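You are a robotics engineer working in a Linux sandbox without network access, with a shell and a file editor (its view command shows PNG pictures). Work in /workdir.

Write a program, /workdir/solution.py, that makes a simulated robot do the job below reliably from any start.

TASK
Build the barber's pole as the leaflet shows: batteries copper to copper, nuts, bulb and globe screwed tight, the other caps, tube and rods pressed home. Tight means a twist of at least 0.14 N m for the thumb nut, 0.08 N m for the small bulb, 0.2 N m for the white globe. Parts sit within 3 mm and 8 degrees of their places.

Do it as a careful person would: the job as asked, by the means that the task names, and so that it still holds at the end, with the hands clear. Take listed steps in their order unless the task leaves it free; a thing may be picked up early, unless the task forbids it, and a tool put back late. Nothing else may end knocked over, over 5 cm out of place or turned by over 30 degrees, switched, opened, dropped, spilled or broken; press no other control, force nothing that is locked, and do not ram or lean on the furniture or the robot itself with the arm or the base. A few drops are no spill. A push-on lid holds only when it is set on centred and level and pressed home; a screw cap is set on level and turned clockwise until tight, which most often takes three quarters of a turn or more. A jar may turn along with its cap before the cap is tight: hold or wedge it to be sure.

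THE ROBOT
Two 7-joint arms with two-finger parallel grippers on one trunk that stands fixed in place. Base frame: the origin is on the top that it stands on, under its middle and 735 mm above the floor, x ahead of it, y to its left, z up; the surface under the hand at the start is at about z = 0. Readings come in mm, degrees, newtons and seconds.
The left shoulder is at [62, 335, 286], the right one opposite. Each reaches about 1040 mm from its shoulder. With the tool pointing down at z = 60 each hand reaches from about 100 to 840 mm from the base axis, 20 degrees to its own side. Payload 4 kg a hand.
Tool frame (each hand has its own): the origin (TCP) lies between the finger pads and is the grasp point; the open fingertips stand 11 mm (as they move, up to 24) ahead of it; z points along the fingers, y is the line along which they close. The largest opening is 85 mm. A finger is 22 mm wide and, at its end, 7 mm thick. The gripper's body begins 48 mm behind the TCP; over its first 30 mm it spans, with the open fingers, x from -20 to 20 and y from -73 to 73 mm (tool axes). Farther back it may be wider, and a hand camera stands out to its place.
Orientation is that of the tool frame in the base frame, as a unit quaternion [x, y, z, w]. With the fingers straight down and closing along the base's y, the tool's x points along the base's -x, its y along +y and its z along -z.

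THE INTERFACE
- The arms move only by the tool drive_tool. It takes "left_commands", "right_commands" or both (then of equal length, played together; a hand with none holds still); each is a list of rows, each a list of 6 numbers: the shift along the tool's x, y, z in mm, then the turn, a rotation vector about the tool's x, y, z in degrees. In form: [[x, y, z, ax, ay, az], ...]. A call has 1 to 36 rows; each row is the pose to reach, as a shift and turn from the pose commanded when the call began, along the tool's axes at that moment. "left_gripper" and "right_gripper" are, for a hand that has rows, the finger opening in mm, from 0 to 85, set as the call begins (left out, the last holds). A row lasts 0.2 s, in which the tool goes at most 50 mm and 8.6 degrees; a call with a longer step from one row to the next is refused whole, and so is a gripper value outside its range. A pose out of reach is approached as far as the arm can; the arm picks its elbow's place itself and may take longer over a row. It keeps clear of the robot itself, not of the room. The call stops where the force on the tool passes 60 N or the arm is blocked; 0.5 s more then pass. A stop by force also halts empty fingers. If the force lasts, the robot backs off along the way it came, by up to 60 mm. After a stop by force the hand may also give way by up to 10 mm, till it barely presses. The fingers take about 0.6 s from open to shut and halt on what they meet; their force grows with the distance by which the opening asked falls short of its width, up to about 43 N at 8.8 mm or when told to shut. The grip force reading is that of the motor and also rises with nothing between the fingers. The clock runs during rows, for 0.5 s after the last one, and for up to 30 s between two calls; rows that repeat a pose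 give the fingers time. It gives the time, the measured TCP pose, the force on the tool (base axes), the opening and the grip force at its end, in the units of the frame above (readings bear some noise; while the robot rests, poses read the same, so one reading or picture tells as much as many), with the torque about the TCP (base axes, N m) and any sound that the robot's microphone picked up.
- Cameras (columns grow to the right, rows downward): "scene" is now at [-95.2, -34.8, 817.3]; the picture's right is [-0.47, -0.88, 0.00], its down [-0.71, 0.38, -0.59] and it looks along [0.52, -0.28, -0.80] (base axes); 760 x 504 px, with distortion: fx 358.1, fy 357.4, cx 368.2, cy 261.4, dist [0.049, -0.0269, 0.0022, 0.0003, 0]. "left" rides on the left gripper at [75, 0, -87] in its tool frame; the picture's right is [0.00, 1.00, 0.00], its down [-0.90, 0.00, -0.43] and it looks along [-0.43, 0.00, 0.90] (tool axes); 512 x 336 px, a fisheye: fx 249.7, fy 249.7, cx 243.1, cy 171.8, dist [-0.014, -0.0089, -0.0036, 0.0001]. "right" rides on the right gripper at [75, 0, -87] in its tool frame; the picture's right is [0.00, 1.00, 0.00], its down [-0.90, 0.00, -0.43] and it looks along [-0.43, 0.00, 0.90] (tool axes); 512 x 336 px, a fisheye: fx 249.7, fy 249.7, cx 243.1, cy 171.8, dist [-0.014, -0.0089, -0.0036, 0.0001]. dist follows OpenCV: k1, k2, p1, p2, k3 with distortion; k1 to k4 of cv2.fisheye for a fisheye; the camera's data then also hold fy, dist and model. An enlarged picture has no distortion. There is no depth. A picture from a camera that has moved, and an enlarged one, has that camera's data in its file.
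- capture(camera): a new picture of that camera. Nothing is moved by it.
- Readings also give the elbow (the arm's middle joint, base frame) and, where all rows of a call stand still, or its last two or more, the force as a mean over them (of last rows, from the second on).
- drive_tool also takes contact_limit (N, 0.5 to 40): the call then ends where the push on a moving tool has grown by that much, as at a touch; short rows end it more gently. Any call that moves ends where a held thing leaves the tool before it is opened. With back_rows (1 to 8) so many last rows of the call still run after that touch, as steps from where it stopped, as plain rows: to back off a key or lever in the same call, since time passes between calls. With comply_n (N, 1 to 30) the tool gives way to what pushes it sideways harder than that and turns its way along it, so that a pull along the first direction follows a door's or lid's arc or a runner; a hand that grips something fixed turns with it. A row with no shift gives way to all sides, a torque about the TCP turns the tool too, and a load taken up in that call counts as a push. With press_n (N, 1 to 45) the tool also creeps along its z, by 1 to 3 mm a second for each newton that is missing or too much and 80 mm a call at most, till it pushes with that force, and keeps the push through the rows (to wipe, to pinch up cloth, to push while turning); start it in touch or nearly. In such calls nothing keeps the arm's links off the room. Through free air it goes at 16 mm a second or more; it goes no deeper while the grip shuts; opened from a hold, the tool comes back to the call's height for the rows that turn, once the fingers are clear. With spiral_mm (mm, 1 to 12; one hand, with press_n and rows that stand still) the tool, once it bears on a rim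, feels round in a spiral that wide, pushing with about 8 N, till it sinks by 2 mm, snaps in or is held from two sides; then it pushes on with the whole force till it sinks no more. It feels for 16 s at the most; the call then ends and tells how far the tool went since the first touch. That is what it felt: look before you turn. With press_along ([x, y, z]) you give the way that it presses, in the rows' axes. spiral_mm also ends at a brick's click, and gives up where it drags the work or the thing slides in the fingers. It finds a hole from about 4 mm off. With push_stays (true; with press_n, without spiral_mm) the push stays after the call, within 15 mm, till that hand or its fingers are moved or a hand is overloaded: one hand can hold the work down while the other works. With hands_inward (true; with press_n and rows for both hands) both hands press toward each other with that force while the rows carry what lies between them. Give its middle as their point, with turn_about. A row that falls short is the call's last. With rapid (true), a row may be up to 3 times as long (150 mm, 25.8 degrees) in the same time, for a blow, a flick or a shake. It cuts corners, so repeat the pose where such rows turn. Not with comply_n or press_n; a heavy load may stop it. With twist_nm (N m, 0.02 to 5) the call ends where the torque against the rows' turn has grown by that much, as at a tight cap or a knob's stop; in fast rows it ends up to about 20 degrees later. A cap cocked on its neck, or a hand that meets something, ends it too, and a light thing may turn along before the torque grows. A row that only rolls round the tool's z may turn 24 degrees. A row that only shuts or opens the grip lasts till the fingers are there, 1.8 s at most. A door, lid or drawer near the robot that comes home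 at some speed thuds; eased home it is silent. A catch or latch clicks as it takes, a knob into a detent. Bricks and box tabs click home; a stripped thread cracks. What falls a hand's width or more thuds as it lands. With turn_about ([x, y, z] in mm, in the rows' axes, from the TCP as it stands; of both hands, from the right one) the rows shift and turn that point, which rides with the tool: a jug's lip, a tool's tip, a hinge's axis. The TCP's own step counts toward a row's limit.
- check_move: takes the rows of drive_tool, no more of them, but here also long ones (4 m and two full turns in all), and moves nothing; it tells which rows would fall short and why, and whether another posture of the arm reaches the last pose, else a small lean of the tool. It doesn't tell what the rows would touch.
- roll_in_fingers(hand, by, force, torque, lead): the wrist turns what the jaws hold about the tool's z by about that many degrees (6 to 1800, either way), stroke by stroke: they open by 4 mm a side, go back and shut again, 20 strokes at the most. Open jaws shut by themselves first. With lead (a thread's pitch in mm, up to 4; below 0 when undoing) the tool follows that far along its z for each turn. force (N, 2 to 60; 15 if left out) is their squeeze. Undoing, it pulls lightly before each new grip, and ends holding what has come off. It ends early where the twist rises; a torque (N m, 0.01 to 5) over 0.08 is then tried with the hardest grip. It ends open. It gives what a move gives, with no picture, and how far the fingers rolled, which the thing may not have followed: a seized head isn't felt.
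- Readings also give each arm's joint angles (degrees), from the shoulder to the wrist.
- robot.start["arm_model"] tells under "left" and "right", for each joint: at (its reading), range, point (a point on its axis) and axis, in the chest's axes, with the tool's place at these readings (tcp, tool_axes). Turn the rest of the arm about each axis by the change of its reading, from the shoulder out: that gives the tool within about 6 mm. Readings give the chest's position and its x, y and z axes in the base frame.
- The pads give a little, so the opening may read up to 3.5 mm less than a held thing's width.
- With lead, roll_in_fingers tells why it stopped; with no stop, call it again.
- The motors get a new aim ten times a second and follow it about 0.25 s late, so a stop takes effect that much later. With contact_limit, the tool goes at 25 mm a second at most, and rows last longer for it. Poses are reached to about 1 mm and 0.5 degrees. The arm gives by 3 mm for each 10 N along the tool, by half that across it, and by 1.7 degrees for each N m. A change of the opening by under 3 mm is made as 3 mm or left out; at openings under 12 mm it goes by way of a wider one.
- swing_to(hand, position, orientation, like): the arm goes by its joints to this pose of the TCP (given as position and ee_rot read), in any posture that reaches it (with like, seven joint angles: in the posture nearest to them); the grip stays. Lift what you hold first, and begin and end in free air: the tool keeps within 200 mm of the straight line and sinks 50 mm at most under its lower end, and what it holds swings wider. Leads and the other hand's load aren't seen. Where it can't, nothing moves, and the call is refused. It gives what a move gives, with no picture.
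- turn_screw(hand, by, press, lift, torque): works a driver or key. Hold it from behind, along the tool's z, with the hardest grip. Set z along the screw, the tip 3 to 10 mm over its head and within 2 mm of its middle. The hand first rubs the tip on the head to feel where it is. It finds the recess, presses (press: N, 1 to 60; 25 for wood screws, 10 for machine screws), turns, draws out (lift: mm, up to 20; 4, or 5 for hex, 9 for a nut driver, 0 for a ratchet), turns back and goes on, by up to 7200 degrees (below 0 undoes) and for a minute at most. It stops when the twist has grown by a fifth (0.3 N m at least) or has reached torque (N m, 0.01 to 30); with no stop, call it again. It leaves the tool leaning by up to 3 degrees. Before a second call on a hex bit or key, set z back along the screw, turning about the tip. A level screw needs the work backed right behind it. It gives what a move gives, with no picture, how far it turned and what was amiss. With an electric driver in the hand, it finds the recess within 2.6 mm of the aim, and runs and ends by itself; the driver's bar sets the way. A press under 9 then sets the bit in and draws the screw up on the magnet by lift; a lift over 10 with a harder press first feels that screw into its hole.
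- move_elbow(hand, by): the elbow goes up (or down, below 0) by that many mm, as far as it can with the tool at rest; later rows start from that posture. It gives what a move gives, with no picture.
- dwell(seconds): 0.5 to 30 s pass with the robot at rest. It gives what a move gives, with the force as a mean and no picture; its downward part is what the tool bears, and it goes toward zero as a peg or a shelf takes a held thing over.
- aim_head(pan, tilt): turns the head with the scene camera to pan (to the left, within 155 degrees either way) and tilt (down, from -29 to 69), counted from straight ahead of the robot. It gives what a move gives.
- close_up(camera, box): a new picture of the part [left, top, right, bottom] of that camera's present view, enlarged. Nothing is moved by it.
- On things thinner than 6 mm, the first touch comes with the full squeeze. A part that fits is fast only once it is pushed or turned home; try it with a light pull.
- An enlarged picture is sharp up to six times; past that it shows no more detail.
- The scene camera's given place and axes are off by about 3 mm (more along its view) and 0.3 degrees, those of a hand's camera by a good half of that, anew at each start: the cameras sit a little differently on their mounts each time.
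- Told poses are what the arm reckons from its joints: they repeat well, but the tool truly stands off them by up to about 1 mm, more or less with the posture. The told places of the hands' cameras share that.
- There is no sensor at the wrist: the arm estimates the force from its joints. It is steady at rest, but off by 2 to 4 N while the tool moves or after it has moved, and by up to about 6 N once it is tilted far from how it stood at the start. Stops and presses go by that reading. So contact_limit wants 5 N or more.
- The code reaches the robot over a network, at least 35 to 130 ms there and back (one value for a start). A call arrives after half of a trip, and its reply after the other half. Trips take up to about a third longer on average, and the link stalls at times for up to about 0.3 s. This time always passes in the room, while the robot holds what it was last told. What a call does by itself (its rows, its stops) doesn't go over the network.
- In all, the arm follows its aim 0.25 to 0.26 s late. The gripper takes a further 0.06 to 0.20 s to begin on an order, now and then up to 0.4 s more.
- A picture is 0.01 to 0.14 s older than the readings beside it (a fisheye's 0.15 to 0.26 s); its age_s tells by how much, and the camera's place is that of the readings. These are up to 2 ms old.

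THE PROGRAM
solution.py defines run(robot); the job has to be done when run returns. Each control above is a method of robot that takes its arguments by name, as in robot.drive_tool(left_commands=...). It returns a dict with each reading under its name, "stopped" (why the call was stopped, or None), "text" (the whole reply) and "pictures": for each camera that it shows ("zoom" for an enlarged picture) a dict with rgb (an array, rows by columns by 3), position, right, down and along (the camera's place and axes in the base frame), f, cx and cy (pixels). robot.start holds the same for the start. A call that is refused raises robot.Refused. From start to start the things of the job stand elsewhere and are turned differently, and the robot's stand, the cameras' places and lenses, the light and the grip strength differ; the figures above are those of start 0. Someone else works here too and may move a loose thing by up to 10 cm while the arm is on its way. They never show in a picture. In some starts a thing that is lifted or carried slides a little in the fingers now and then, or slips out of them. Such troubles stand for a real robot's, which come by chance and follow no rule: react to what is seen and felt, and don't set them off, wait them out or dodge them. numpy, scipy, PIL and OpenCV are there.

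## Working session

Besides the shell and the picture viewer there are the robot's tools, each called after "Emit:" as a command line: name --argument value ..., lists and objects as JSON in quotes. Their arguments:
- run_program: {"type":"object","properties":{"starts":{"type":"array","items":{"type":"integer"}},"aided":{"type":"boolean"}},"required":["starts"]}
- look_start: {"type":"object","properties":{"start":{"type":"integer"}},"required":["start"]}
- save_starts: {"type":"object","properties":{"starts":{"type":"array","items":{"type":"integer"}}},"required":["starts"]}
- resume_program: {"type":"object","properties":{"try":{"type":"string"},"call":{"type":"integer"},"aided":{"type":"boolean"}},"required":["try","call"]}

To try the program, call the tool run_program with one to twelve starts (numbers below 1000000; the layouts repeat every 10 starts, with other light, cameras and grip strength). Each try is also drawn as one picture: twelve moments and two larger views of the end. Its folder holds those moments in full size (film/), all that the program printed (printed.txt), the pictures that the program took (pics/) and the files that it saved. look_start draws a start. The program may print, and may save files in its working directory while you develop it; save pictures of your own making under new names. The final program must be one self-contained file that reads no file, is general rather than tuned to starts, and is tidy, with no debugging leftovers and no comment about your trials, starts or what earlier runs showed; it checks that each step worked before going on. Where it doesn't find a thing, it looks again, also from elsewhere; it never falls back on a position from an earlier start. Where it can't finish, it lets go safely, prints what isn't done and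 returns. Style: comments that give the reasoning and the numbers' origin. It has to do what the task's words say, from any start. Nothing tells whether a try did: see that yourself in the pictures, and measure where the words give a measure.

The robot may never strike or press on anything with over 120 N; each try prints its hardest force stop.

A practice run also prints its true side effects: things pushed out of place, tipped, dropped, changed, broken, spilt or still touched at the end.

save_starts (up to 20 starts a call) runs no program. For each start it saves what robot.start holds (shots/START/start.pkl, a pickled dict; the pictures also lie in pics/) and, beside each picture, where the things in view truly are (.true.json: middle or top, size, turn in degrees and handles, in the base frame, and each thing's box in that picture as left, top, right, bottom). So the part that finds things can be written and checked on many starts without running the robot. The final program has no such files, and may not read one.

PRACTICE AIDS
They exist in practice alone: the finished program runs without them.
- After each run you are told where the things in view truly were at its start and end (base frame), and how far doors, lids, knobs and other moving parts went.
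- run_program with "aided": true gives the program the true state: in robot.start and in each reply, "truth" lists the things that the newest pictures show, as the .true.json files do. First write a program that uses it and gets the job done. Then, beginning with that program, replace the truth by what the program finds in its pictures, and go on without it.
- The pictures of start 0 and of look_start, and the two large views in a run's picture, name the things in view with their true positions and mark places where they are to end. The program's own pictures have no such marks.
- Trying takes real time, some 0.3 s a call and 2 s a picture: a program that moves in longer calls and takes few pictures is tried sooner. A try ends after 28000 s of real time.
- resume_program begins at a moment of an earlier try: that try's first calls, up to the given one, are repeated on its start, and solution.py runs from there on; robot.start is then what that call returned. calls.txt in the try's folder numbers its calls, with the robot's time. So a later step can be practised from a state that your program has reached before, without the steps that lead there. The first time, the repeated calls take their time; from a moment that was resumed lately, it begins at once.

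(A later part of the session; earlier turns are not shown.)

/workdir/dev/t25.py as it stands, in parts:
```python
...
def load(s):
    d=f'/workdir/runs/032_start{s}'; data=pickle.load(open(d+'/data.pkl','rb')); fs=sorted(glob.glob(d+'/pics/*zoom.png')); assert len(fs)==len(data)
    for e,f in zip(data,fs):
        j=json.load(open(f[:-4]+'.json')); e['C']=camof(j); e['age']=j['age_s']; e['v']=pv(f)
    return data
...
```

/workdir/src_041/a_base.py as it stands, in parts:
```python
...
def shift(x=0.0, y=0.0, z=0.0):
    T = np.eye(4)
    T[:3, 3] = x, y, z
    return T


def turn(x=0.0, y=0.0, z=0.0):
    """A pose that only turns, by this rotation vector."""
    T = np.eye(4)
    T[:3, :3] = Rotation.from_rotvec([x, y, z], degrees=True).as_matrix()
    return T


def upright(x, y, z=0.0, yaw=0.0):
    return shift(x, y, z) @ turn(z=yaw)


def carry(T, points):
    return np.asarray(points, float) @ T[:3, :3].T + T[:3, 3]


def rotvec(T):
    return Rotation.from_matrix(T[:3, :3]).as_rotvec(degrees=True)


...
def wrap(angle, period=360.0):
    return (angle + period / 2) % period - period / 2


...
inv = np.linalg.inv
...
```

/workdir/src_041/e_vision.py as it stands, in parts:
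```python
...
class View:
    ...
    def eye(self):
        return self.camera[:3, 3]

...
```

```bash
cd /workdir; cat src/i_build.py
```

```text
# ----------------------------------------------------------------------------- building

# Where a part is tried, from its measured place: the tightest fit takes it from 0.7 mm off.
PECKS = [(radius * math.cos(a), radius * math.sin(a)) for radius, count in ((0, 1), (1.2, 6), (2.4, 10))
         for a in np.linspace(0, 2 * np.pi, count, endpoint=False)]


class Builder(Finder):
    """Takes each part and puts it in its place."""

    # ---- taking

    def plan(self, thing, goal):
        """The best pair of tool poses: one that takes the thing, and one that has it at the goal."""
        part, hold = thing.part, HOLDS[thing.part]
        points, boxes = self.obstacles(thing), hand_boxes(hold.open, hold.width) + hand_boxes(hold.width, hold.width)
        anyway = range(0, 360, 10)
        goals = [goal @ turn(z=yaw) for yaw in anyway] if part.period == 0 else [goal]
        roll, best = wrist_roll(self.arm.aim), (math.inf, None, None)

        def cost(pose, rise):
            if not (reachable(pose) and reachable(shift(z=rise) @ pose)):
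                return math.inf
            lowest = min(carry(pose, [[x, 0, tip_reach(hold.width)] for x in (-11, 11)])[:, 2])
            gap = clearance([pose, shift(z=26) @ pose], boxes, points[points[:, 2] > lowest - 1])
            return 100 / (gap + 0.1) ** 2 + 150 / (gap + 5) + (wrist_roll(pose) / 90) ** 2

        def blind(pose):        # the camera has to see a rod's lower end, so it stays outside the tube
            return part is ROD and pose[:2, 0] @ (goal - self.built(COVER)[0].pose)[:2, 3] < 0

        for lean in (0, 8, -8, 16, -16, 24, -24, 32, -32):
            if best[0] < 3 * abs(lean):
                break
            # Leaning lowers one corner of the fingertips, which are 22 mm wide.
            tips = shift(z=hold.tips + 11 * abs(math.sin(math.radians(lean))))
            tool = DOWN @ turn(y=lean) @ shift(x=-hold.aside, z=-tip_reach(hold.width))
            puts = None
            for grip in (tips @ turn(z=yaw) @ tool for yaw in hold.yaws or anyway):
                if puts is None or part.period:
                    puts = [(cost(at @ grip, 40), at @ grip) for at in goals if not blind(at @ grip)]
                taking, first = cost(thing.pose @ grip, 100), wrist_roll(thing.pose @ grip)
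                for putting, put in puts:
                    total = taking + putting + 3 * abs(lean) + (abs(first - roll) + abs(wrist_roll(put) - first)) / 30
                    if total < best[0]:
                        best = total, thing.pose @ grip, put
        if best[0] > 400:
            raise Trouble(f"the hand cannot get at {thing}")
        log(' plan %.0f' % best[0], 'lean %.0f' % np.linalg.norm(tilt_and_yaw(best[1])[0]), 'rolls %.0f %.0f' % (wrist_roll(best[1]), wrist_roll(best[2])))
        return best[1:]

    def take(self, thing, goal):
        """Picks the thing up.  Returns the goal, turned as suits the grip if the part is round."""
        arm, part, hold = self.arm, thing.part, HOLDS[thing.part]
        self.locate(thing, tilt_and_yaw(self.plan(thing, goal)[0])[1])
        grasp, put = self.plan(thing, goal)
        self.travel(backed(grasp, grasp[2, 3] + part.height - hold.tips + 18), grip=hold.open)
        view = self.eyes.picture(carry(thing.pose, [0, 0, part.level - part.rest]), min(part.radius + 16, 70))
        pose, score = fit(view, part.bodies, thing.pose, frame=level(arm.pose), y=2, z=4)
        log(' still there %.2f' % score, (pose - thing.pose)[:3, 3].round(1))
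        if score < 0.3:
            raise Trouble(f"{thing} is no longer where it was")
        if self.move(grasp, step=8, contact_limit=8) and arm.pose[2, 3] > grasp[2, 3] + 2.5:
            raise Trouble(f"the fingers met something on their way down to {thing}")
        if abs(arm.fingers(hold.shut) - hold.width) > 3.5:
            log('NOHOLD', arm.opening, arm.now['right_gripper_force'], snd(arm))
            raise Trouble(f"the fingers did not get hold of {thing}")
        held = inv(arm.pose) @ thing.pose
        # The fingers bring the part's axis into the plane midway between them.
        x, y, z = carry(held, [0, 0, hold.tips + 8])
        thing.held = shift(x, 0, z) @ turn(x=math.degrees(math.atan(held[1, 2] / held[2, 2]))) @ shift(-x, -y, -z) @ held
        goal = put @ inv(grasp) @ thing.pose
        thing.seen = self.in_hand(thing, thing.held, 4)[0]
        self.move(shift(z=hold.draw + 15) @ arm.aim, step=20)
        return goal

    def in_hand(self, thing, guess, reach):
        """The thing's pose in the tool's frame as the camera has it, and the fit's score.  Only
        sideways and up or down is it free: the camera cannot tell its distance as finely."""
        tool, part = self.arm.pose, thing.part
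        bodies, height = (ROD_TOP, 160) if part is ROD else (part.bodies, HOLDS[part].tips + 8)
        view = self.eyes.picture(carry(tool @ guess, [0, 0, height]), min(part.radius + 16, 70) + reach - 4)
        pose, score = fit(view, bodies, tool @ guess, frame=level(tool), y=1.5, z=reach)
        log(' in hand %.2f' % score, (inv(tool) @ pose - thing.held)[:3, 3].round(1), 'w', self.arm.opening)
        return inv(tool) @ pose, score

    def mind_slide(self, thing):
        """Compares the thing in the hand with how it looked when taken, which cancels the errors of
        shape and camera; a change under 1.2 mm is noise."""
        seen, score = self.in_hand(thing, thing.seen, 9)
        x, _, z = (seen - thing.seen)[:3, 3]
        if score > 0.35 and math.hypot(x, z) > 1.2:
            log(' SLID', round(x, 1), round(z, 1))
            thing.held, thing.seen = shift(x, 0, z) @ thing.held, seen

    # ---- putting

    def over(self, thing, goal):
        """How high the thing in the hand still stands over its goal."""
        return (self.arm.pose @ thing.held)[2, 3] - goal[2, 3]

    def steer(self, rod, seat, goal):
        """A rod pivots in the fingers, and half a degree puts its end beside the socket.  From
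        14 mm up, its end shows well against the socket's dark bore.  Returns the socket's pose."""
        arm, grip = self.arm, HOLDS[ROD].tips + 12
        for _ in range(4):
            tool = arm.pose
            view = self.eyes.picture(carry(goal, [0, 0, seat.rim]), 25)
            pose = tool @ rod.held
            goal, clear = fit(view, [post(8.3, 0, 9.5, bore=5.2)], goal, x=4, y=4,
                              screens=[post(5.8, 0, 160).moved(inv(goal) @ pose)])
            # The near edge of the bore looks like the rod's end: search short of it first.
            tries = [fit(view, [post(5, 0, 6)], tool @ shift(x=x) @ rod.held, frame=tool, screens=[post(5.8, 5, 160)], x=reach, y=3)
                     for x, reach in ((-2.5, 5.5), (6, 3))]
            end, score = tries[0] if tries[0][1] > 0.4 else max(tries, key=lambda entry: entry[1])
            x, y, _ = (inv(pose) @ end)[:3, 3]
            log(' steer %.2f %.2f' % (clear, score), (inv(tool) @ end - rod.held)[:2, 3].round(1), (end - goal)[:2, 3].round(1))
            if min(clear, score) < 0.25:
                raise Trouble("the rod's end or its socket does not show")
            rod.held = rod.held @ shift(z=grip) @ turn(math.degrees(y / grip), math.degrees(-x / grip)) @ shift(z=-grip)
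            arm.aim = tool
            if apart(end, goal) < 2 and math.hypot(x, y) < 1.5:
                break
            self.move(shift(z=seat.rim + 14) @ goal @ inv(rod.held), settle=True)
        return goal

    def press(self, force, rows=6, **options):
        return self.after(self.arm.play([self.arm.aim] * rows, press_n=force,
                                        press_along=(-self.arm.aim[2, :3]).tolist(), **options))

    def check_work(self, seat):
        """Looks past the part in the hand whether the work still stands where it was measured."""
        base = self.base_of(seat)
        view = self.eyes.picture(carry(base.pose, [0, 0, base.part.level]), base.part.radius + 12)
        pose, score = fit(view, base.part.bodies, base.pose, screens=self.screens(base.pose, base), x=5, y=5)
        log(' work %.2f' % score, (pose - base.pose)[:2, 3].round(1))
        return pose, score

    def set_on(self, thing, seat, goal):
        """Brings the thing over its goal and lowers it till it bears there.  If it comes to stand on
        the rim, it feels its way in; where that would bend the work or shift the thing in the
        fingers, it is set down again in rings round the place instead.  Returns the goal."""
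        self.travel(shift(z=seat.clear + 14) @ goal @ inv(thing.held))
        self.mind_slide(thing)
        self.check_work(seat)
        for x, y in PECKS[:3 if seat.feels else 5 if thing.part is ROD else None]:
            if thing.part is ROD:
                if self.over(thing, goal) < seat.rim + 10:
                    self.move(shift(z=seat.rim + 14) @ goal @ inv(thing.held), step=15, settle=True)
                goal = self.steer(thing, seat, goal)
                x, y = x / 2, y / 2
            tool = goal @ shift(x, y) @ inv(thing.held)
            if self.over(thing, goal) > seat.clear + 8 > seat.rim + 8:
                self.move(shift(z=seat.clear + 5) @ tool, shift(z=seat.rim + 5) @ tool, step=5, contact_limit=8)
            elif self.over(thing, goal) > seat.rim + 8:
                self.move(shift(z=seat.rim + 5) @ tool)
            else:
                self.move(shift(z=seat.rim + 4 - self.over(thing, goal)) @ self.arm.aim, shift(z=seat.rim + 4) @ tool)
            self.move(shift(z=seat.rests - 2.5) @ tool, step=2, contact_limit=6)
            rep(self.arm, thing.held, goal, 'touch')
            for _ in range(2 * seat.feels):
                if self.over(thing, goal) > seat.rests + 2.5:
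                    self.press(10, rows=3, spiral_mm=4)
                    rep(self.arm, thing.held, goal, 'spiral')
            if self.over(thing, goal) < seat.rests + 2.5:
                return goal
            self.ease()
        raise Trouble(f"{thing} does not go into its place")

    def push_home(self, thing, goal):
        """Push fits take up to 24 N, and the force reads up to 6 N off."""
        for force in (16, 24, 32):
            if "snap" not in self.arm.heard:
                self.press(force)
                rep(self.arm, thing.held, goal, 'press%d' % force)
        if "snap" not in self.arm.heard:
            raise Trouble(f"{thing} does not snap in")

    def ease(self):
        """After a push the arm's aim lies deeper than the tool, by some 0.4 mm for each newton."""
        for _ in range(2):
            if self.arm.force[2] > 6:
                self.arm.play([shift(z=0.4 * (self.arm.force[2] - 1)) @ self.arm.aim])
                self.arm.aim = self.arm.pose

    def let_go(self, thing):
        self.ease()
        rep(self.arm, thing.held, thing.pose, 'eased')
        thing.pose, thing.held = self.arm.pose @ thing.held, None
        self.arm.fingers(HOLDS[thing.part].width + 9)

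    def press_on(self, thing, spot, yaw):
        """Pushes down on a spot of a built thing with the end of one of the shut fingers."""
        arm = self.arm
        tool = upright(*carry(thing.pose, spot), yaw) @ DOWN @ shift(0, 3.5, -tip_reach(0))
        self.travel(shift(z=12) @ tool, grip=0)
        self.move(shift(z=-3) @ tool, step=3, contact_limit=6)
        rep(arm, inv(tool) @ thing.pose, thing.pose, 'on')
        for force in (18, 26):
            before = arm.heard.count("snap")
            self.press(force, rows=4)
            rep(arm, inv(tool) @ thing.pose, thing.pose, 'again%d' % force)
            if arm.heard.count("snap") > before:
                break
        self.move(shift(z=25) @ tool, step=10)

    def press_rods(self):
        cover = self.built(COVER)[0]
        for rod in self.built(ROD):
            x, y = (rod.pose - cover.pose)[:2, 3]
            yaws = [math.degrees(math.atan2(y, x)) + side for side in (90, -90)]
            yaw = min(yaws, key=lambda yaw: abs(wrist_roll(upright(*rod.pose[:3, 3], yaw) @ DOWN)))
            rep.name = 'rod'
            self.press_on(rod, [0, 0, ROD.height], yaw)

    def free_rolls(self, tool, thing):
        """The widest range of the wrist's roll in which the hand touches nothing round this pose."""
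        hold, points = HOLDS[thing.part], self.obstacles(thing)
        points = points[points[:, 2] > tool[2, 3] - tip_reach(hold.width)]
        boxes, rolls = hand_boxes(hold.width + 9, hold.width), range(-140, 141, 10)
        clear = [clearance([tool @ turn(z=wrist_roll(tool) - roll)], boxes, points) > 4 for roll in rolls]
        runs = [[roll for roll, _ in run] for free, run in itertools.groupby(zip(rolls, clear), lambda pair: pair[1]) if free]
        widest = max(runs, key=len, default=[0])
        if len(widest) < 5:
            raise Trouble(f"there is no room to turn {thing}")
        return widest[0], widest[-1]

    def around(self, thing, height):
        """Sets the open hand upright round a thing that stands this high over its goal."""
        hold = HOLDS[thing.part]
        tool = upright(*thing.pose[:3, 3]) @ shift(z=hold.tips + height) @ DOWN @ shift(z=-tip_reach(hold.width))
        self.move(tool @ turn(z=wrist_roll(tool) - wrist_roll(self.arm.aim)), grip=hold.width + 9)

    def tighten_nut(self, nut, seat, afresh):
        """Turns a nut down from where it rests on its thread, till it is tight."""
        arm, hold = self.arm, HOLDS[NUT]
        pitch, turns, twist = seat.thread
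        self.around(nut, seat.rests * afresh)
        tool = arm.pose
        low, high = self.free_rolls(tool, nut)
        log(' rolls', low, high)
        if afresh:      # long strokes with a hard grip are quick
            quick = (turns - 0.3) * 360
            strokes = math.ceil(quick / (high - low))
            for _ in range(strokes):
                arm.roll(wrist_roll(arm.pose) - (low + high + quick / strokes) / 2, grip=hold.width + 9)
                arm.roll(quick / strokes, grip=hold.shut, pitch=pitch)
            rep(arm, inv(tool) @ nut.pose, nut.pose, 'turned')
        arm.roll(wrist_roll(arm.pose) - min(high, (low + high) / 2 + 60), grip=hold.width + 9)
        for _ in range(4):
            stopped = arm.call("roll_in_fingers", hand="right", by=330, force=12, torque=twist, lead=pitch)
            rep(arm, inv(tool) @ nut.pose, nut.pose, 'roll t%.0f' % arm.now['clock'])
            # A rub can raise the twist once.  Tight is what then hardly turns on, but for the give of the pads.
            if stopped and "torque" in stopped and arm.now["fingers rolled"] < 25:
                return
        raise Trouble(f"{nut} does not come tight")

    def centre(self, thing):
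        """Brings the open hand onto the plate's axis.  The rods spring out of their sockets if
        the plate is pushed aside by 1.1 mm, and the arm goes to 0.5 mm only by chance."""
        arm, plate = self.arm, self.built(PLATE)[0]
        for _ in range(4):
            view = self.eyes.picture(carry(plate.pose, [0, 0, 20]), 62)
            screens = self.screens(plate.pose, plate) + [body.moved(inv(plate.pose) @ shift(z=4) @ thing.pose) for body in thing.part.bodies]
            pose, score = fit(view, PLATE.bodies, plate.pose, screens=screens, x=2.5, y=2.5, z=1.5, az=3)
            x, y = (pose - arm.pose)[:2, 3]
            log('  centre %.2f' % score, '%.2f %.2f' % (x, y), (pose - plate.pose)[:3, 3].round(2), '%.1f' % wrap(yaw_of(pose) - yaw_of(plate.pose)))
            if score < 0.25 or math.hypot(x, y) < 0.5:
                return
            arm.play([shift(0.7 * x, 0.7 * y) @ arm.aim] * 4)

    def run_down(self, thing, seat, turns):
        """Turns a thing on the pole's top with a light grip, about 6 N."""
        arm, hold = self.arm, HOLDS[thing.part]
        strokes = math.ceil(turns * 360 / 250)
        for _ in range(strokes):
            arm.roll(wrist_roll(arm.pose) - turns * 180 / strokes, grip=hold.width + 9)
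            self.centre(thing)
            arm.roll(turns * 360 / strokes, grip=hold.width - 2.8, pitch=seat.thread[0])
            top(arm, 'stroke')

    def tighten_bulb(self, bulb, seat, afresh):
        """The lamp holder turns along at 0.06 N m, unless it is pressed onto the plate: with 10 N it
        holds till the bulb's thread has come to its end."""
        arm, hold = self.arm, HOLDS[BULB]
        self.around(bulb, seat.rests * afresh)
        self.run_down(bulb, seat, seat.thread[1])
        arm.roll(wrist_roll(arm.pose) - 40, grip=hold.width + 9)
        self.centre(bulb)
        arm.fingers(hold.width - 9)
        self.press(15, rows=3)
        top(arm, 'pressed')
        arm.roll(65, press_n=15)
        top(arm, 'tight')
        self.ease()
        arm.fingers(hold.width + 9)
        top(arm, 'open')

    def screw(self, thing, seat, afresh):
        {NUT: self.tighten_nut, BULB: self.tighten_bulb, GLOBE: self.tighten_globe}[thing.part](thing, seat, afresh)

    def tighten_globe(self, globe, seat, afresh):
        self.around(globe, seat.rests * afresh)
        raise SystemExit

    def inspect(self, thing):
        """Draws back, and looks whether the thing sits at its goal."""
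        arm, part, goal = self.arm, thing.part, thing.pose
        self.move(backed(arm.aim, goal[2, 3] + part.height + 45), settle=True)
        view = self.eyes.picture(carry(goal, [0, 0, max(part.height - 20, part.height / 2)]), part.radius + 20)
        pose, score = fit(view, part.bodies, goal, frame=level(arm.pose), screens=self.screens(goal, thing), y=2, z=9)
        log(' inspect %.2f' % score, (pose - goal)[:3, 3].round(1), tru(arm, rep.name, goal), arm.heard.replace('None', '').split())

    def mount(self, thing, seat):
        arm, support = self.arm, self.built(seat.support)[0]
        afresh = not thing.seated or (thing.part is BULB and self.arm.robot.n < 20)
        if not thing.seated:
            if self.carried:
                yaw = yaw_of(thing.pose)
                goal = self.sight(seat, tilt_and_yaw(arm.aim)[1])
                goal = nearest(goal, thing.part, yaw) if thing.part.period else upright(*goal[:3, 3], yaw)
            else:
                rough = nearest(support.pose @ seat.place, thing.part, thing.laid)
                goal = self.sight(seat, tilt_and_yaw(self.plan(thing, rough)[1])[1])
                goal = self.take(thing, nearest(goal, thing.part, thing.laid))
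            arm.heard = ""
            goal = self.set_on(thing, seat, goal)
            if seat.snaps:
                self.push_home(thing, goal)
            self.let_go(thing)
            thing.pose, thing.seated = goal, True
        if seat.thread:
            self.screw(thing, seat, afresh)
        self.inspect(thing)
        thing.built = True
        if thing.part is PLATE and "pop" in arm.heard:
            self.press_rods()

    def step(self, seat):
        thing = next(thing for thing in self.things if thing.part is seat.part and not thing.built)
        rep.name = NAMES[thing.part]
        for attempt in range(3):
            if self.arm.now["clock"] > 1500 or attempt and thing.seated: break
            log('==', SEATS.index(seat), thing, '#%d t%.0f' % (self.arm.robot.n, self.arm.now['clock']))
            try:
                return self.mount(thing, seat)
            except Trouble as trouble:
                log('TROUBLE', trouble, thing.pose[:3, 3].round(), tru(self.arm, rep.name, thing.pose))
                print(trouble)
                self.ease()
                if not self.carried:
                    self.arm.fingers(HOLDS[thing.part].open + 6)
                    if not thing.seated:
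                        thing.pose = upright(*thing.pose[:2, 3], thing.part.rest, yaw_of(thing.pose))
                self.arm.go(shift(z=seat.clear + 15 if self.carried else 40) @ self.arm.aim, step=20)
        raise Trouble(f"{thing} could not be put in its place")

    def get_ready(self):
        arm = self.arm
        arm.park_left()
        arm.go(backed(arm.aim, 400))
        arm.swing(self.survey_pose(*self.SURVEY[0]))
        self.take_stock()
        foot, cover = (next(thing for thing in self.things if thing.part is part) for part in (FOOT, COVER))
        foot.laid, foot.built = cover.laid, True        # the foot is the same both ways round
        self.calibrate(foot)
```

```bash
cd /workdir; ls runs/044_start61 runs/044_start61/film | head -40; python - <<'E'
import pickle,glob,json
s=pickle.load(open('shots/0/start.pkl','rb'))
m=s['arm_model']['left']
print(m)
print(s['left_joint angles'])
L=json.load(open('dev/layouts.json'))
print(type(L), list(L)[:3] if isinstance(L,dict) else L[0])
E
cat dev/fake.py; cat x/e27.py
```

```text
runs/044_start61:
calls.txt
film
film.png
log.txt
pics
printed.txt
solution.py

runs/044_start61/film:
00_904s.png
01_904s.png
02_955s.png
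03_955s.png
04_955s.png
05_1006s.png
06_1006s.png
07_1061s.png
08_1061s.png
09_1061s.png
10_1083s.png
11_1083s.png
{'at': [23.76, 34.85, -37.48, 54.62, 20.48, 96.15, 126.34], 'range': [[-175.0, 175.0], [-126.0, 126.0], [-175.0, 175.0], [2.0, 145.0], [-175.0, 175.0], [-117.0, 117.0], [-175.0, 175.0]], 'point': [[60.0, 330.0, -128.3], [62.2, 334.9, 0.0], [174.8, 292.3, 172.7], [279.8, 240.5, 347.6], [397.6, 70.2, 371.8], [459.8, -14.8, 382.9], [459.6, -14.7, 215.5]], 'axis': [[0.0, 0.0, -1.0], [0.4029, 0.9152, 0.0], [0.5229, -0.2302, 0.8207], [0.7768, 0.5251, -0.3477], [0.5889, -0.8013, 0.1055], [0.8058, 0.5922, 0.0002], [-0.0008, 0.0014, -1.0]], 'slides': [False, False, False, False, False, False, False], 'tcp': [459.5, -14.5, 73.4], 'tool_axes': [[-1.0, 0.0005, 0.0008], [0.0005, 1.0, 0.0014], [-0.0008, 0.0014, -1.0]]}
[23.8, 34.8, -37.5, 54.6, 20.5, 96.1, 126.3]
<class 'dict'> ['0', '1', '2']
from S import *
import S
G=vars(S)
LOGS=[]
def log(*a): LOGS.append(' '.join(map(str,a)))
def rep(*a): pass
def tru(*a): return ''
def snd(*a): return ""
G.update(zoomtruth=rep,snd=snd,log=log,rep=rep,tru=tru,NAMES={p:p.name for p in KIT})
PARTS={p.name:p for p in KIT}
class Fake:
    class Refused(Exception): pass
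    def __init__(s,layout):
        s.start=pickle.load(open(f'/workdir/shots/{layout}/start.pkl','rb')); s.now=dict(s.start); s.n=0
        s.T=shift(*s.now['right_position']); s.T[:3,:3]=Rotation.from_quat(s.now['right_ee_rot']).as_matrix(); s.w=85; s.t=0; s.b=None; s.worst={}; s.label=''; s.high=0
    def reply(s,**k):
        s.n+=1; s.now=dict(s.now,right_position=s.T[:3,3].tolist(),right_ee_rot=Rotation.from_matrix(s.T[:3,:3]).as_quat().tolist(),right_grip_width=s.w,stopped=None,clock=s.t,heard='',text=''); s.now.update(k); return s.now
    def drive_tool(s,right_commands=None,left_commands=None,right_gripper=None,**k):
        if right_commands is None: return s.reply()
        assert len(right_commands)<=36
        if right_gripper is not None:
            s.w=right_gripper
            for t in s.b.things:
                if t.part in HOLDS:
                    h=HOLDS[t.part]; pose=s.T@t.held if t.held is not None else t.pose
                    if np.linalg.norm(carry(pose,[0,0,h.tips])-carry(s.T,[0,0,tip_reach(h.width)]))<12: s.w=max(s.w,h.width)
        last=np.eye(4); T0=s.T
        for r in right_commands:
            M=moving(*r); d=inv(last)@M; rv=rotvec(d); last=M
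            assert np.linalg.norm(d[:3,3])<=50.01,d
            assert np.linalg.norm(rv)<=8.61 or (np.linalg.norm(rv[:2])<.1 and abs(rv[2])<=24),rv
            s.T=T0@M; s.t+=0.2 if 'contact_limit' not in k else max(.2,np.linalg.norm(d[:3,3])/25)
            if not reachable(s.T) and s.label and not 145<=abs(wrist_roll(s.T))<150: s.worst[s.label+' unreach']=1; log('    UNREACH',s.T[:3,3].round(),'roll %.0f'%wrist_roll(s.T),'span %.0f'%np.linalg.norm(carry(s.T,[0,0,-WRIST_BACK])-SHOULDER))
            if np.linalg.norm(d[:3,3])>9 and s.b.things:
                near=[t for t in s.b.things if t.held is None and apart(t.pose,s.T)<12 and not t.built]
                g=s.b.gap([s.T],s.w,s.b.obstacles(*near)); s.worst[s.label]=min(s.worst.get(s.label,99),g)
                if g<4.5: log('    TIGHT %.1f'%g,s.T[:3,3].round(),'w %.0f'%s.w,bool(s.b.carried),[t.part.name for t in s.b.things if t.held is None and t not in near and s.b.gap([s.T],s.w,carry(t.pose,t.part.cloud))<4.5])
        s.t+=0.5
        return s.reply(heard='pop snap' if 'press_n' in k else '')
    def swing_to(s,hand,position,orientation,like):
        s.T=shift(*position); s.T[:3,:3]=Rotation.from_quat(orientation).as_matrix(); return s.reply()
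    def roll_in_fingers(s,**k): s.t+=8; return s.reply(stopped='the twist at the wrist rose to the torque asked for',**{'fingers rolled':5})
class V:
    def __init__(s,eye): s.eye=eye
def play(layout,lay):
    G.update(fit=lambda v,b,p,**k:(p,.9),fit_mount=lambda v,b,p:(CAMERA,p))
    Eyes.picture=lambda s,p,h:V((s.arm.pose@CAMERA)[:3,3])
    def search(v,part,centre,radius,count=4,rest=None):
        return [(0.9,upright(x,y,part.rest,w)) for n,x,y,w in lay if n==part.name and math.hypot(x-centre[0],y-centre[1])<radius]
    G['search']=search
    r=Fake(layout); b=Builder(r); r.b=b; b.get_ready()
    for k,seat in enumerate(SEATS):
        r.label='%d'%k; b.step(seat)
    return r
if __name__=='__main__':
    L=json.load(open('layouts.json'))
    for l in sys.argv[1:]:
        t=time.time(); LOGS.clear()
        try:
            r=play(int(l),L[l]); print(l,'cpu %.0f sim %.0f calls %d'%(time.time()-t,r.t,r.n),{k:round(v) for k,v in r.worst.items() if v<9})
        except Trouble as x: print(l,'TROUBLE',x)
        print('   ',' | '.join(s.strip() for s in LOGS if s.startswith(' rolls') or (s.startswith(' plan') and (' lean 0' not in s or int(s.split()[1])>45))))
        open(f'/tmp/fake{l}.log','w').write('\n'.join(LOGS))
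def run(robot):
    np.set_printoptions(suppress=True)
    b=restore(robot,17); bulb=b.things[17]; bulb.built=False; arm=b.arm
    arm.go(shift(z=70)@arm.aim); arm.swing(shift(z=60)@arm.aim); arm.go(shift(z=-100)@arm.aim)
    b.around(bulb,7.5); b.run_down(bulb,SEATS[16],3.0); arm.fingers(32); b.inspect(bulb); bulb.built=True
    try: b.step(SEATS[17])
    except SystemExit: top(arm,'end')
    globe=next(t for t in b.things if t.part is GLOBE)
    T=lambda n: next(t for t in arm.now['truth'] if n in t['name'])
    total=0; tight=False
    for stroke in range(6):
        arm.roll(wrist_roll(arm.pose)-120,grip=69); b.centre(globe)
        for k in range(4):
            y0=T('globe')['yaw']-T('crown')['yaw']
            arm.roll(60,grip=None if k else 57.2,pitch=2.5); total+=60; top(arm,'%d'%total)
            if abs(wrap(T('globe')['yaw']-T('crown')['yaw']-y0))<30: tight=True; break
        if tight or 'pop' in arm.heard: break
    for grip in (57,56,55,54,53):
        if 'pop' in arm.heard: break
        arm.roll(wrist_roll(arm.pose)-20,grip=69); b.centre(globe)
        for k in range(4):
            arm.roll(6,grip=None if k else grip); top(arm,'g%d +%d'%(grip,6*k+6))
```

View /workdir/runs/044_start61/film.png

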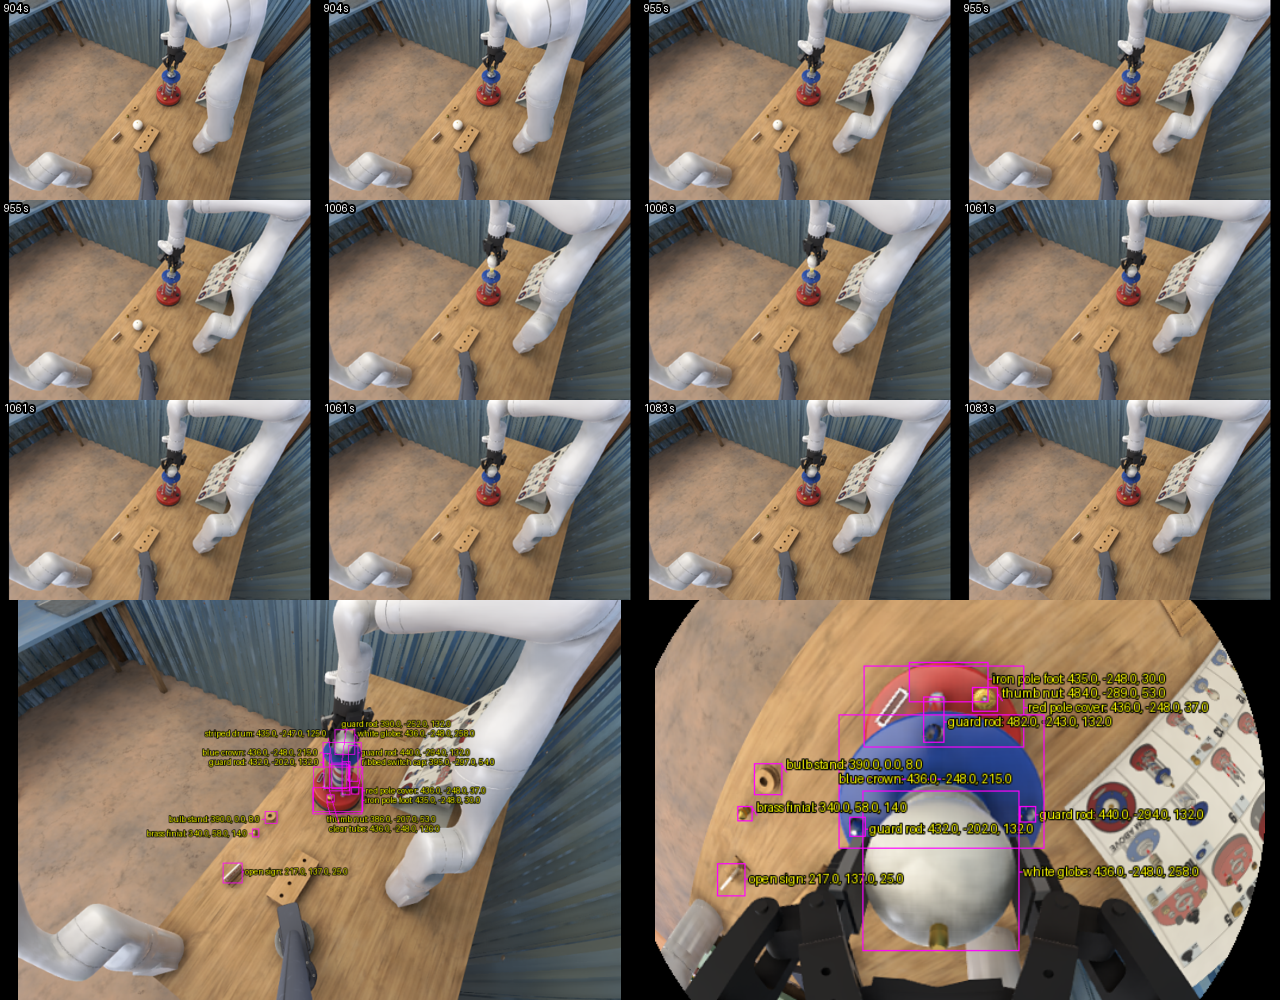

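```bash
cd /workdir/dev; cat S.py | head -30; cat > k1.py <<'E'
from S import *
s=pickle.load(open('/workdir/shots/0/start.pkl','rb')); m=s['arm_model']['left']
chest=np.array(s['chest position'])
def fk(q):
    T=np.eye(4); pts=[]
    for a,at,p,ax in zip(q,m['at'],m['point'],m['axis']):
        pts.append(carry(T,p)+chest)
        T=T@shift(*p)@turn(*(np.array(ax)*(a-at)))@shift(*-np.array(p))
    t=shift(*m['tcp']); t[:3,:3]=np.array(m['tool_axes']).T
    return shift(*chest)@T@t,pts
LS=np.array([62,335,286.])
def ik(goal,q0):
    def r(q):
        T,p=fk(q); d=inv(goal)@T
        return np.r_[d[:3,3],rotvec(d)*5,0.5*q[2]]
    return least_squares(r,q0)
L=json.load(open('layouts.json'))
for l,lay in L.items():
    f=[e for e in lay if e[0]=='iron foot'][0]; c=[e for e in lay if e[0]=='red cover'][0]
    az=135+wrap(f[3]-135,90)
    out=[]
    for side in (90,-90):
        goal=upright(f[1],f[2],208,az)@shift(58)@turn(y=-90)@turn(z=side)
        w=carry(goal,[0,0,-310])-LS; b=math.degrees(math.atan2(w[1],w[0]))
        best=[ik(goal,[-b,40,0,110,0,-80,j7]) for j7 in (-90,90)]
        best=min(best,key=lambda r:r.cost+abs(r.x[6])/100)
        out.append('cam %s q %s e %s'%(goal[:2,0].round(1),best.x.round(),fk(best.x)[1][3].round()))
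    print(l,f[1:],'w',(w+LS).round(),'b %.0f span %.0f'%(b,np.linalg.norm(w)),*out)
    print('     ',[(e[0][-6:],round(e[1]),round(e[2])) for e in lay if e[0] in ('white globe','bulb','brass finial','sign','lamp holder')])
E
python k1.py
```

```text
import glob,sys,pickle,json,time,os
sys.path.insert(0,'/workdir/dev')
for _f in sorted(glob.glob('/workdir/src/[a-y]_*.py')): exec(compile(open(_f).read(),_f,'exec'))
from PIL import Image
from meas import tile
TN={'iron pole foot':FOOT,'gear motor':MOTOR,'round battery':BATTERY,'red pole cover':COVER,'striped drum':DRUM,'open sign':SIGN,'thumb nut':NUT,'ribbed switch cap':KNOB,'drive disc':DISC,'clear tube':TUBE,'guard rod':ROD}
def truth(s):
    return [(TN[t['name']],np.array(t['centre']),t['yaw']) for t in json.load(open(f'/workdir/shots/{s%10}/pics/000_scene.true.json'))['things']]
def zl(f,mount=np.eye(4)):
    return View(pickle.load(open(f,'rb'))['pictures']['zoom'],mount)
def draw(view,bodies,pose,im=None,S=1,screens=()):
    if im is None: im=cv2.resize(view.rgb,None,fx=S,fy=S,interpolation=cv2.INTER_CUBIC)
    P,D=seen_edges(bodies,carry(inv(pose),view.eye),max(3*view.pixel(pose[:3,3]),.8),list(screens)+view.fingers(pose))
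    for u in view.project(carry(pose,P)): cv2.circle(im,(int(((u[0]+.5)*S-.5)*16),int(((u[1]+.5)*S-.5)*16)),10,(0,255,0),-1,cv2.LINE_AA,4)
    return im
def pv(f,mount=np.eye(4),opening=85):
    f=f[:-4] if f.endswith('.png') else f
    j=json.load(open(f+'.json')); j['rgb']=np.array(Image.open(f+'.png').convert('RGB'))
    C=shift(*j['position']); C[:3,:3]=Rotation.from_matrix(np.c_[j['right'],j['down'],j['along']]).as_matrix()
    return View(j,C@inv(CAMERA),CAMERA@mount,opening)
0 [444.0, -243.3, 137] w [175.   8. 208.] b -71 span 355 cam [-0.7 -0.7] q [ 70.  56.  -0. 125. -27. -91.  90.] e [183.   4. 522.] cam [0.7 0.7] q [ 70.  56.  -0. 125. -27. -91. -90.] e [183.   4. 522.]
      [(' globe', 302, 47), ('sign', 221, 88), ('holder', 537, -93), ('finial', 343, 98), ('bulb', 441, 45)]
1 [433.9, -247.3, 140] w [152. -11. 208.] b -75 span 366 cam [-0.6 -0.8] q [ 75.  56.  -0. 123. -35. -89.  91.] e [157.  -4. 522.] cam [0.6 0.8] q [ 75.  56.  -0. 123. -35. -89. -89.] e [157.  -4. 522.]
      [(' globe', 255, 4), ('sign', 215, 136), ('holder', 481, -85), ('bulb', 387, 2), ('finial', 338, 56)]
2 [417.7, -206.1, 128] w [191.  84. 208.] b -63 span 293 cam [-0.8 -0.6] q [  62.   57.    0.  136.  -10. -104.   88.] e [233.  21. 513.] cam [0.8 0.6] q [  62.   57.    0.  136.  -10. -104.  -92.] e [233.  21. 513.]
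      [(' globe', 257, 88), ('holder', 434, 28), ('sign', 145, 96), ('bulb', 394, 80), ('finial', 316, 132)]
4 [413.1, -194.2, 141] w [127.  37. 208.] b -78 span 314 cam [-0.6 -0.8] q [ 77.  56.   0. 133. -38. -97.  84.] e [145. -10. 518.] cam [0.6 0.8] q [ 77.  56.  -0. 133. -38. -97. -96.] e [146. -10. 518.]
      [(' globe', 271, 85), ('holder', 486, -84), ('sign', 213, 161), ('bulb', 380, 90), ('finial', 438, 65)]
5 [481.6, -213.2, 133] w [231.  56. 208.] b -59 span 335 cam [-0.7 -0.7] q [ 58.  56.   0. 129. -11. -95.  89.] e [250.  37. 521.] cam [0.7 0.7] q [ 58.  56.   0. 129. -11. -95. -91.] e [250.  37. 521.]
      [('sign', 104, 44), (' globe', 234, 54), ('bulb', 444, 52), ('holder', 519, -62), ('finial', 406, 100)]
6 [408.9, -181.8, 135] w [149.  78. 208.] b -71 span 282 cam [-0.7 -0.7] q [  70.   58.    0.  139.  -26. -105.   83.] e [186.  -4. 509.] cam [0.7 0.7] q [  70.   58.    0.  139.  -26. -105.  -97.] e [186.  -4. 509.]
      [(' globe', 256, 76), ('holder', 445, 5), ('bulb', 390, 86), ('finial', 336, 159), ('sign', 187, 149)]
9 [434.1, -241.9, 131] w [193.  36. 208.] b -66 span 336 cam [-0.8 -0.7] q [ 65.  56.  -0. 129. -17. -95.  89.] e [210.  15. 521.] cam [0.8 0.7] q [ 65.  56.  -0. 129. -17. -95. -91.] e [210.  15. 521.]
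      [(' globe', 295, 45), ('sign', 220, 102), ('bulb', 427, 58), ('holder', 475, -99), ('finial', 460, 4)]
3 [407.9, -201.2, 133] w [157.  68. 208.] b -70 span 294 cam [-0.7 -0.7] q [  69.   57.   -0.  136.  -23. -103.   85.] e [190.   0. 513.] cam [0.7 0.7] q [  69.   57.    0.  136.  -23. -103.  -95.] e [190.   0. 513.]
      [(' globe', 252, 79), ('holder', 471, -20), ('sign', 207, 150), ('bulb', 390, 100), ('finial', 325, 90)]
7 [371.1, -172.3, 126] w [155. 125. 208.] b -66 span 242 cam [-0.8 -0.6] q [  65.   61.   -0.  146.  -12. -117.   85.] e [222.  -2. 488.] cam [0.8 0.6] q [  65.   61.    0.  146.  -12. -117.  -95.] e [222.  -2. 488.]
      [(' globe', 194, 86), ('holder', 428, 11), ('bulb', 356, 119), ('finial', 247, 126), ('sign', 189, 249)]
8 [448.9, -192.1, 135] w [189.  68. 208.] b -65 span 306 cam [-0.7 -0.7] q [  64.   57.   -0.  134.  -19. -100.   86.] e [222.  17. 516.] cam [0.7 0.7] q [  64.   57.   -0.  134.  -19. -100.  -94.] e [222.  17. 516.]
      [('holder', 550, -54), (' globe', 220, 56), ('sign', 154, 102), ('bulb', 410, 61), ('finial', 315, 124)]
```

```bash
cd /workdir; python - <<'E'
from PIL import Image
ims=[Image.open(f'shots/{k}/pics/000_scene.png').convert('RGB').resize((380,252)) for k in range(10)]
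M=Image.new('RGB',(380*4,252*3))
for k,im in enumerate(ims): M.paste(im,(380*(k%4),252*(k//4)))
M.save('/tmp/m.png')
E
cat dev/sub.py
```

```text
def sub(f,a,b,n=1):
    f=f if '/' in f else '/workdir/src/'+f
    s=open(f).read(); assert s.count(a)>=1,(f,a); open(f,'w').write(s.replace(a,b) if n==0 else s.replace(a,b,n))
def between(f,a,b,new):
    f=f if '/' in f else '/workdir/src/'+f
    s=open(f).read(); i=s.index(a); j=len(s) if b is None else s.index(b,i+1); open(f,'w').write(s[:i]+new+s[j:])
```

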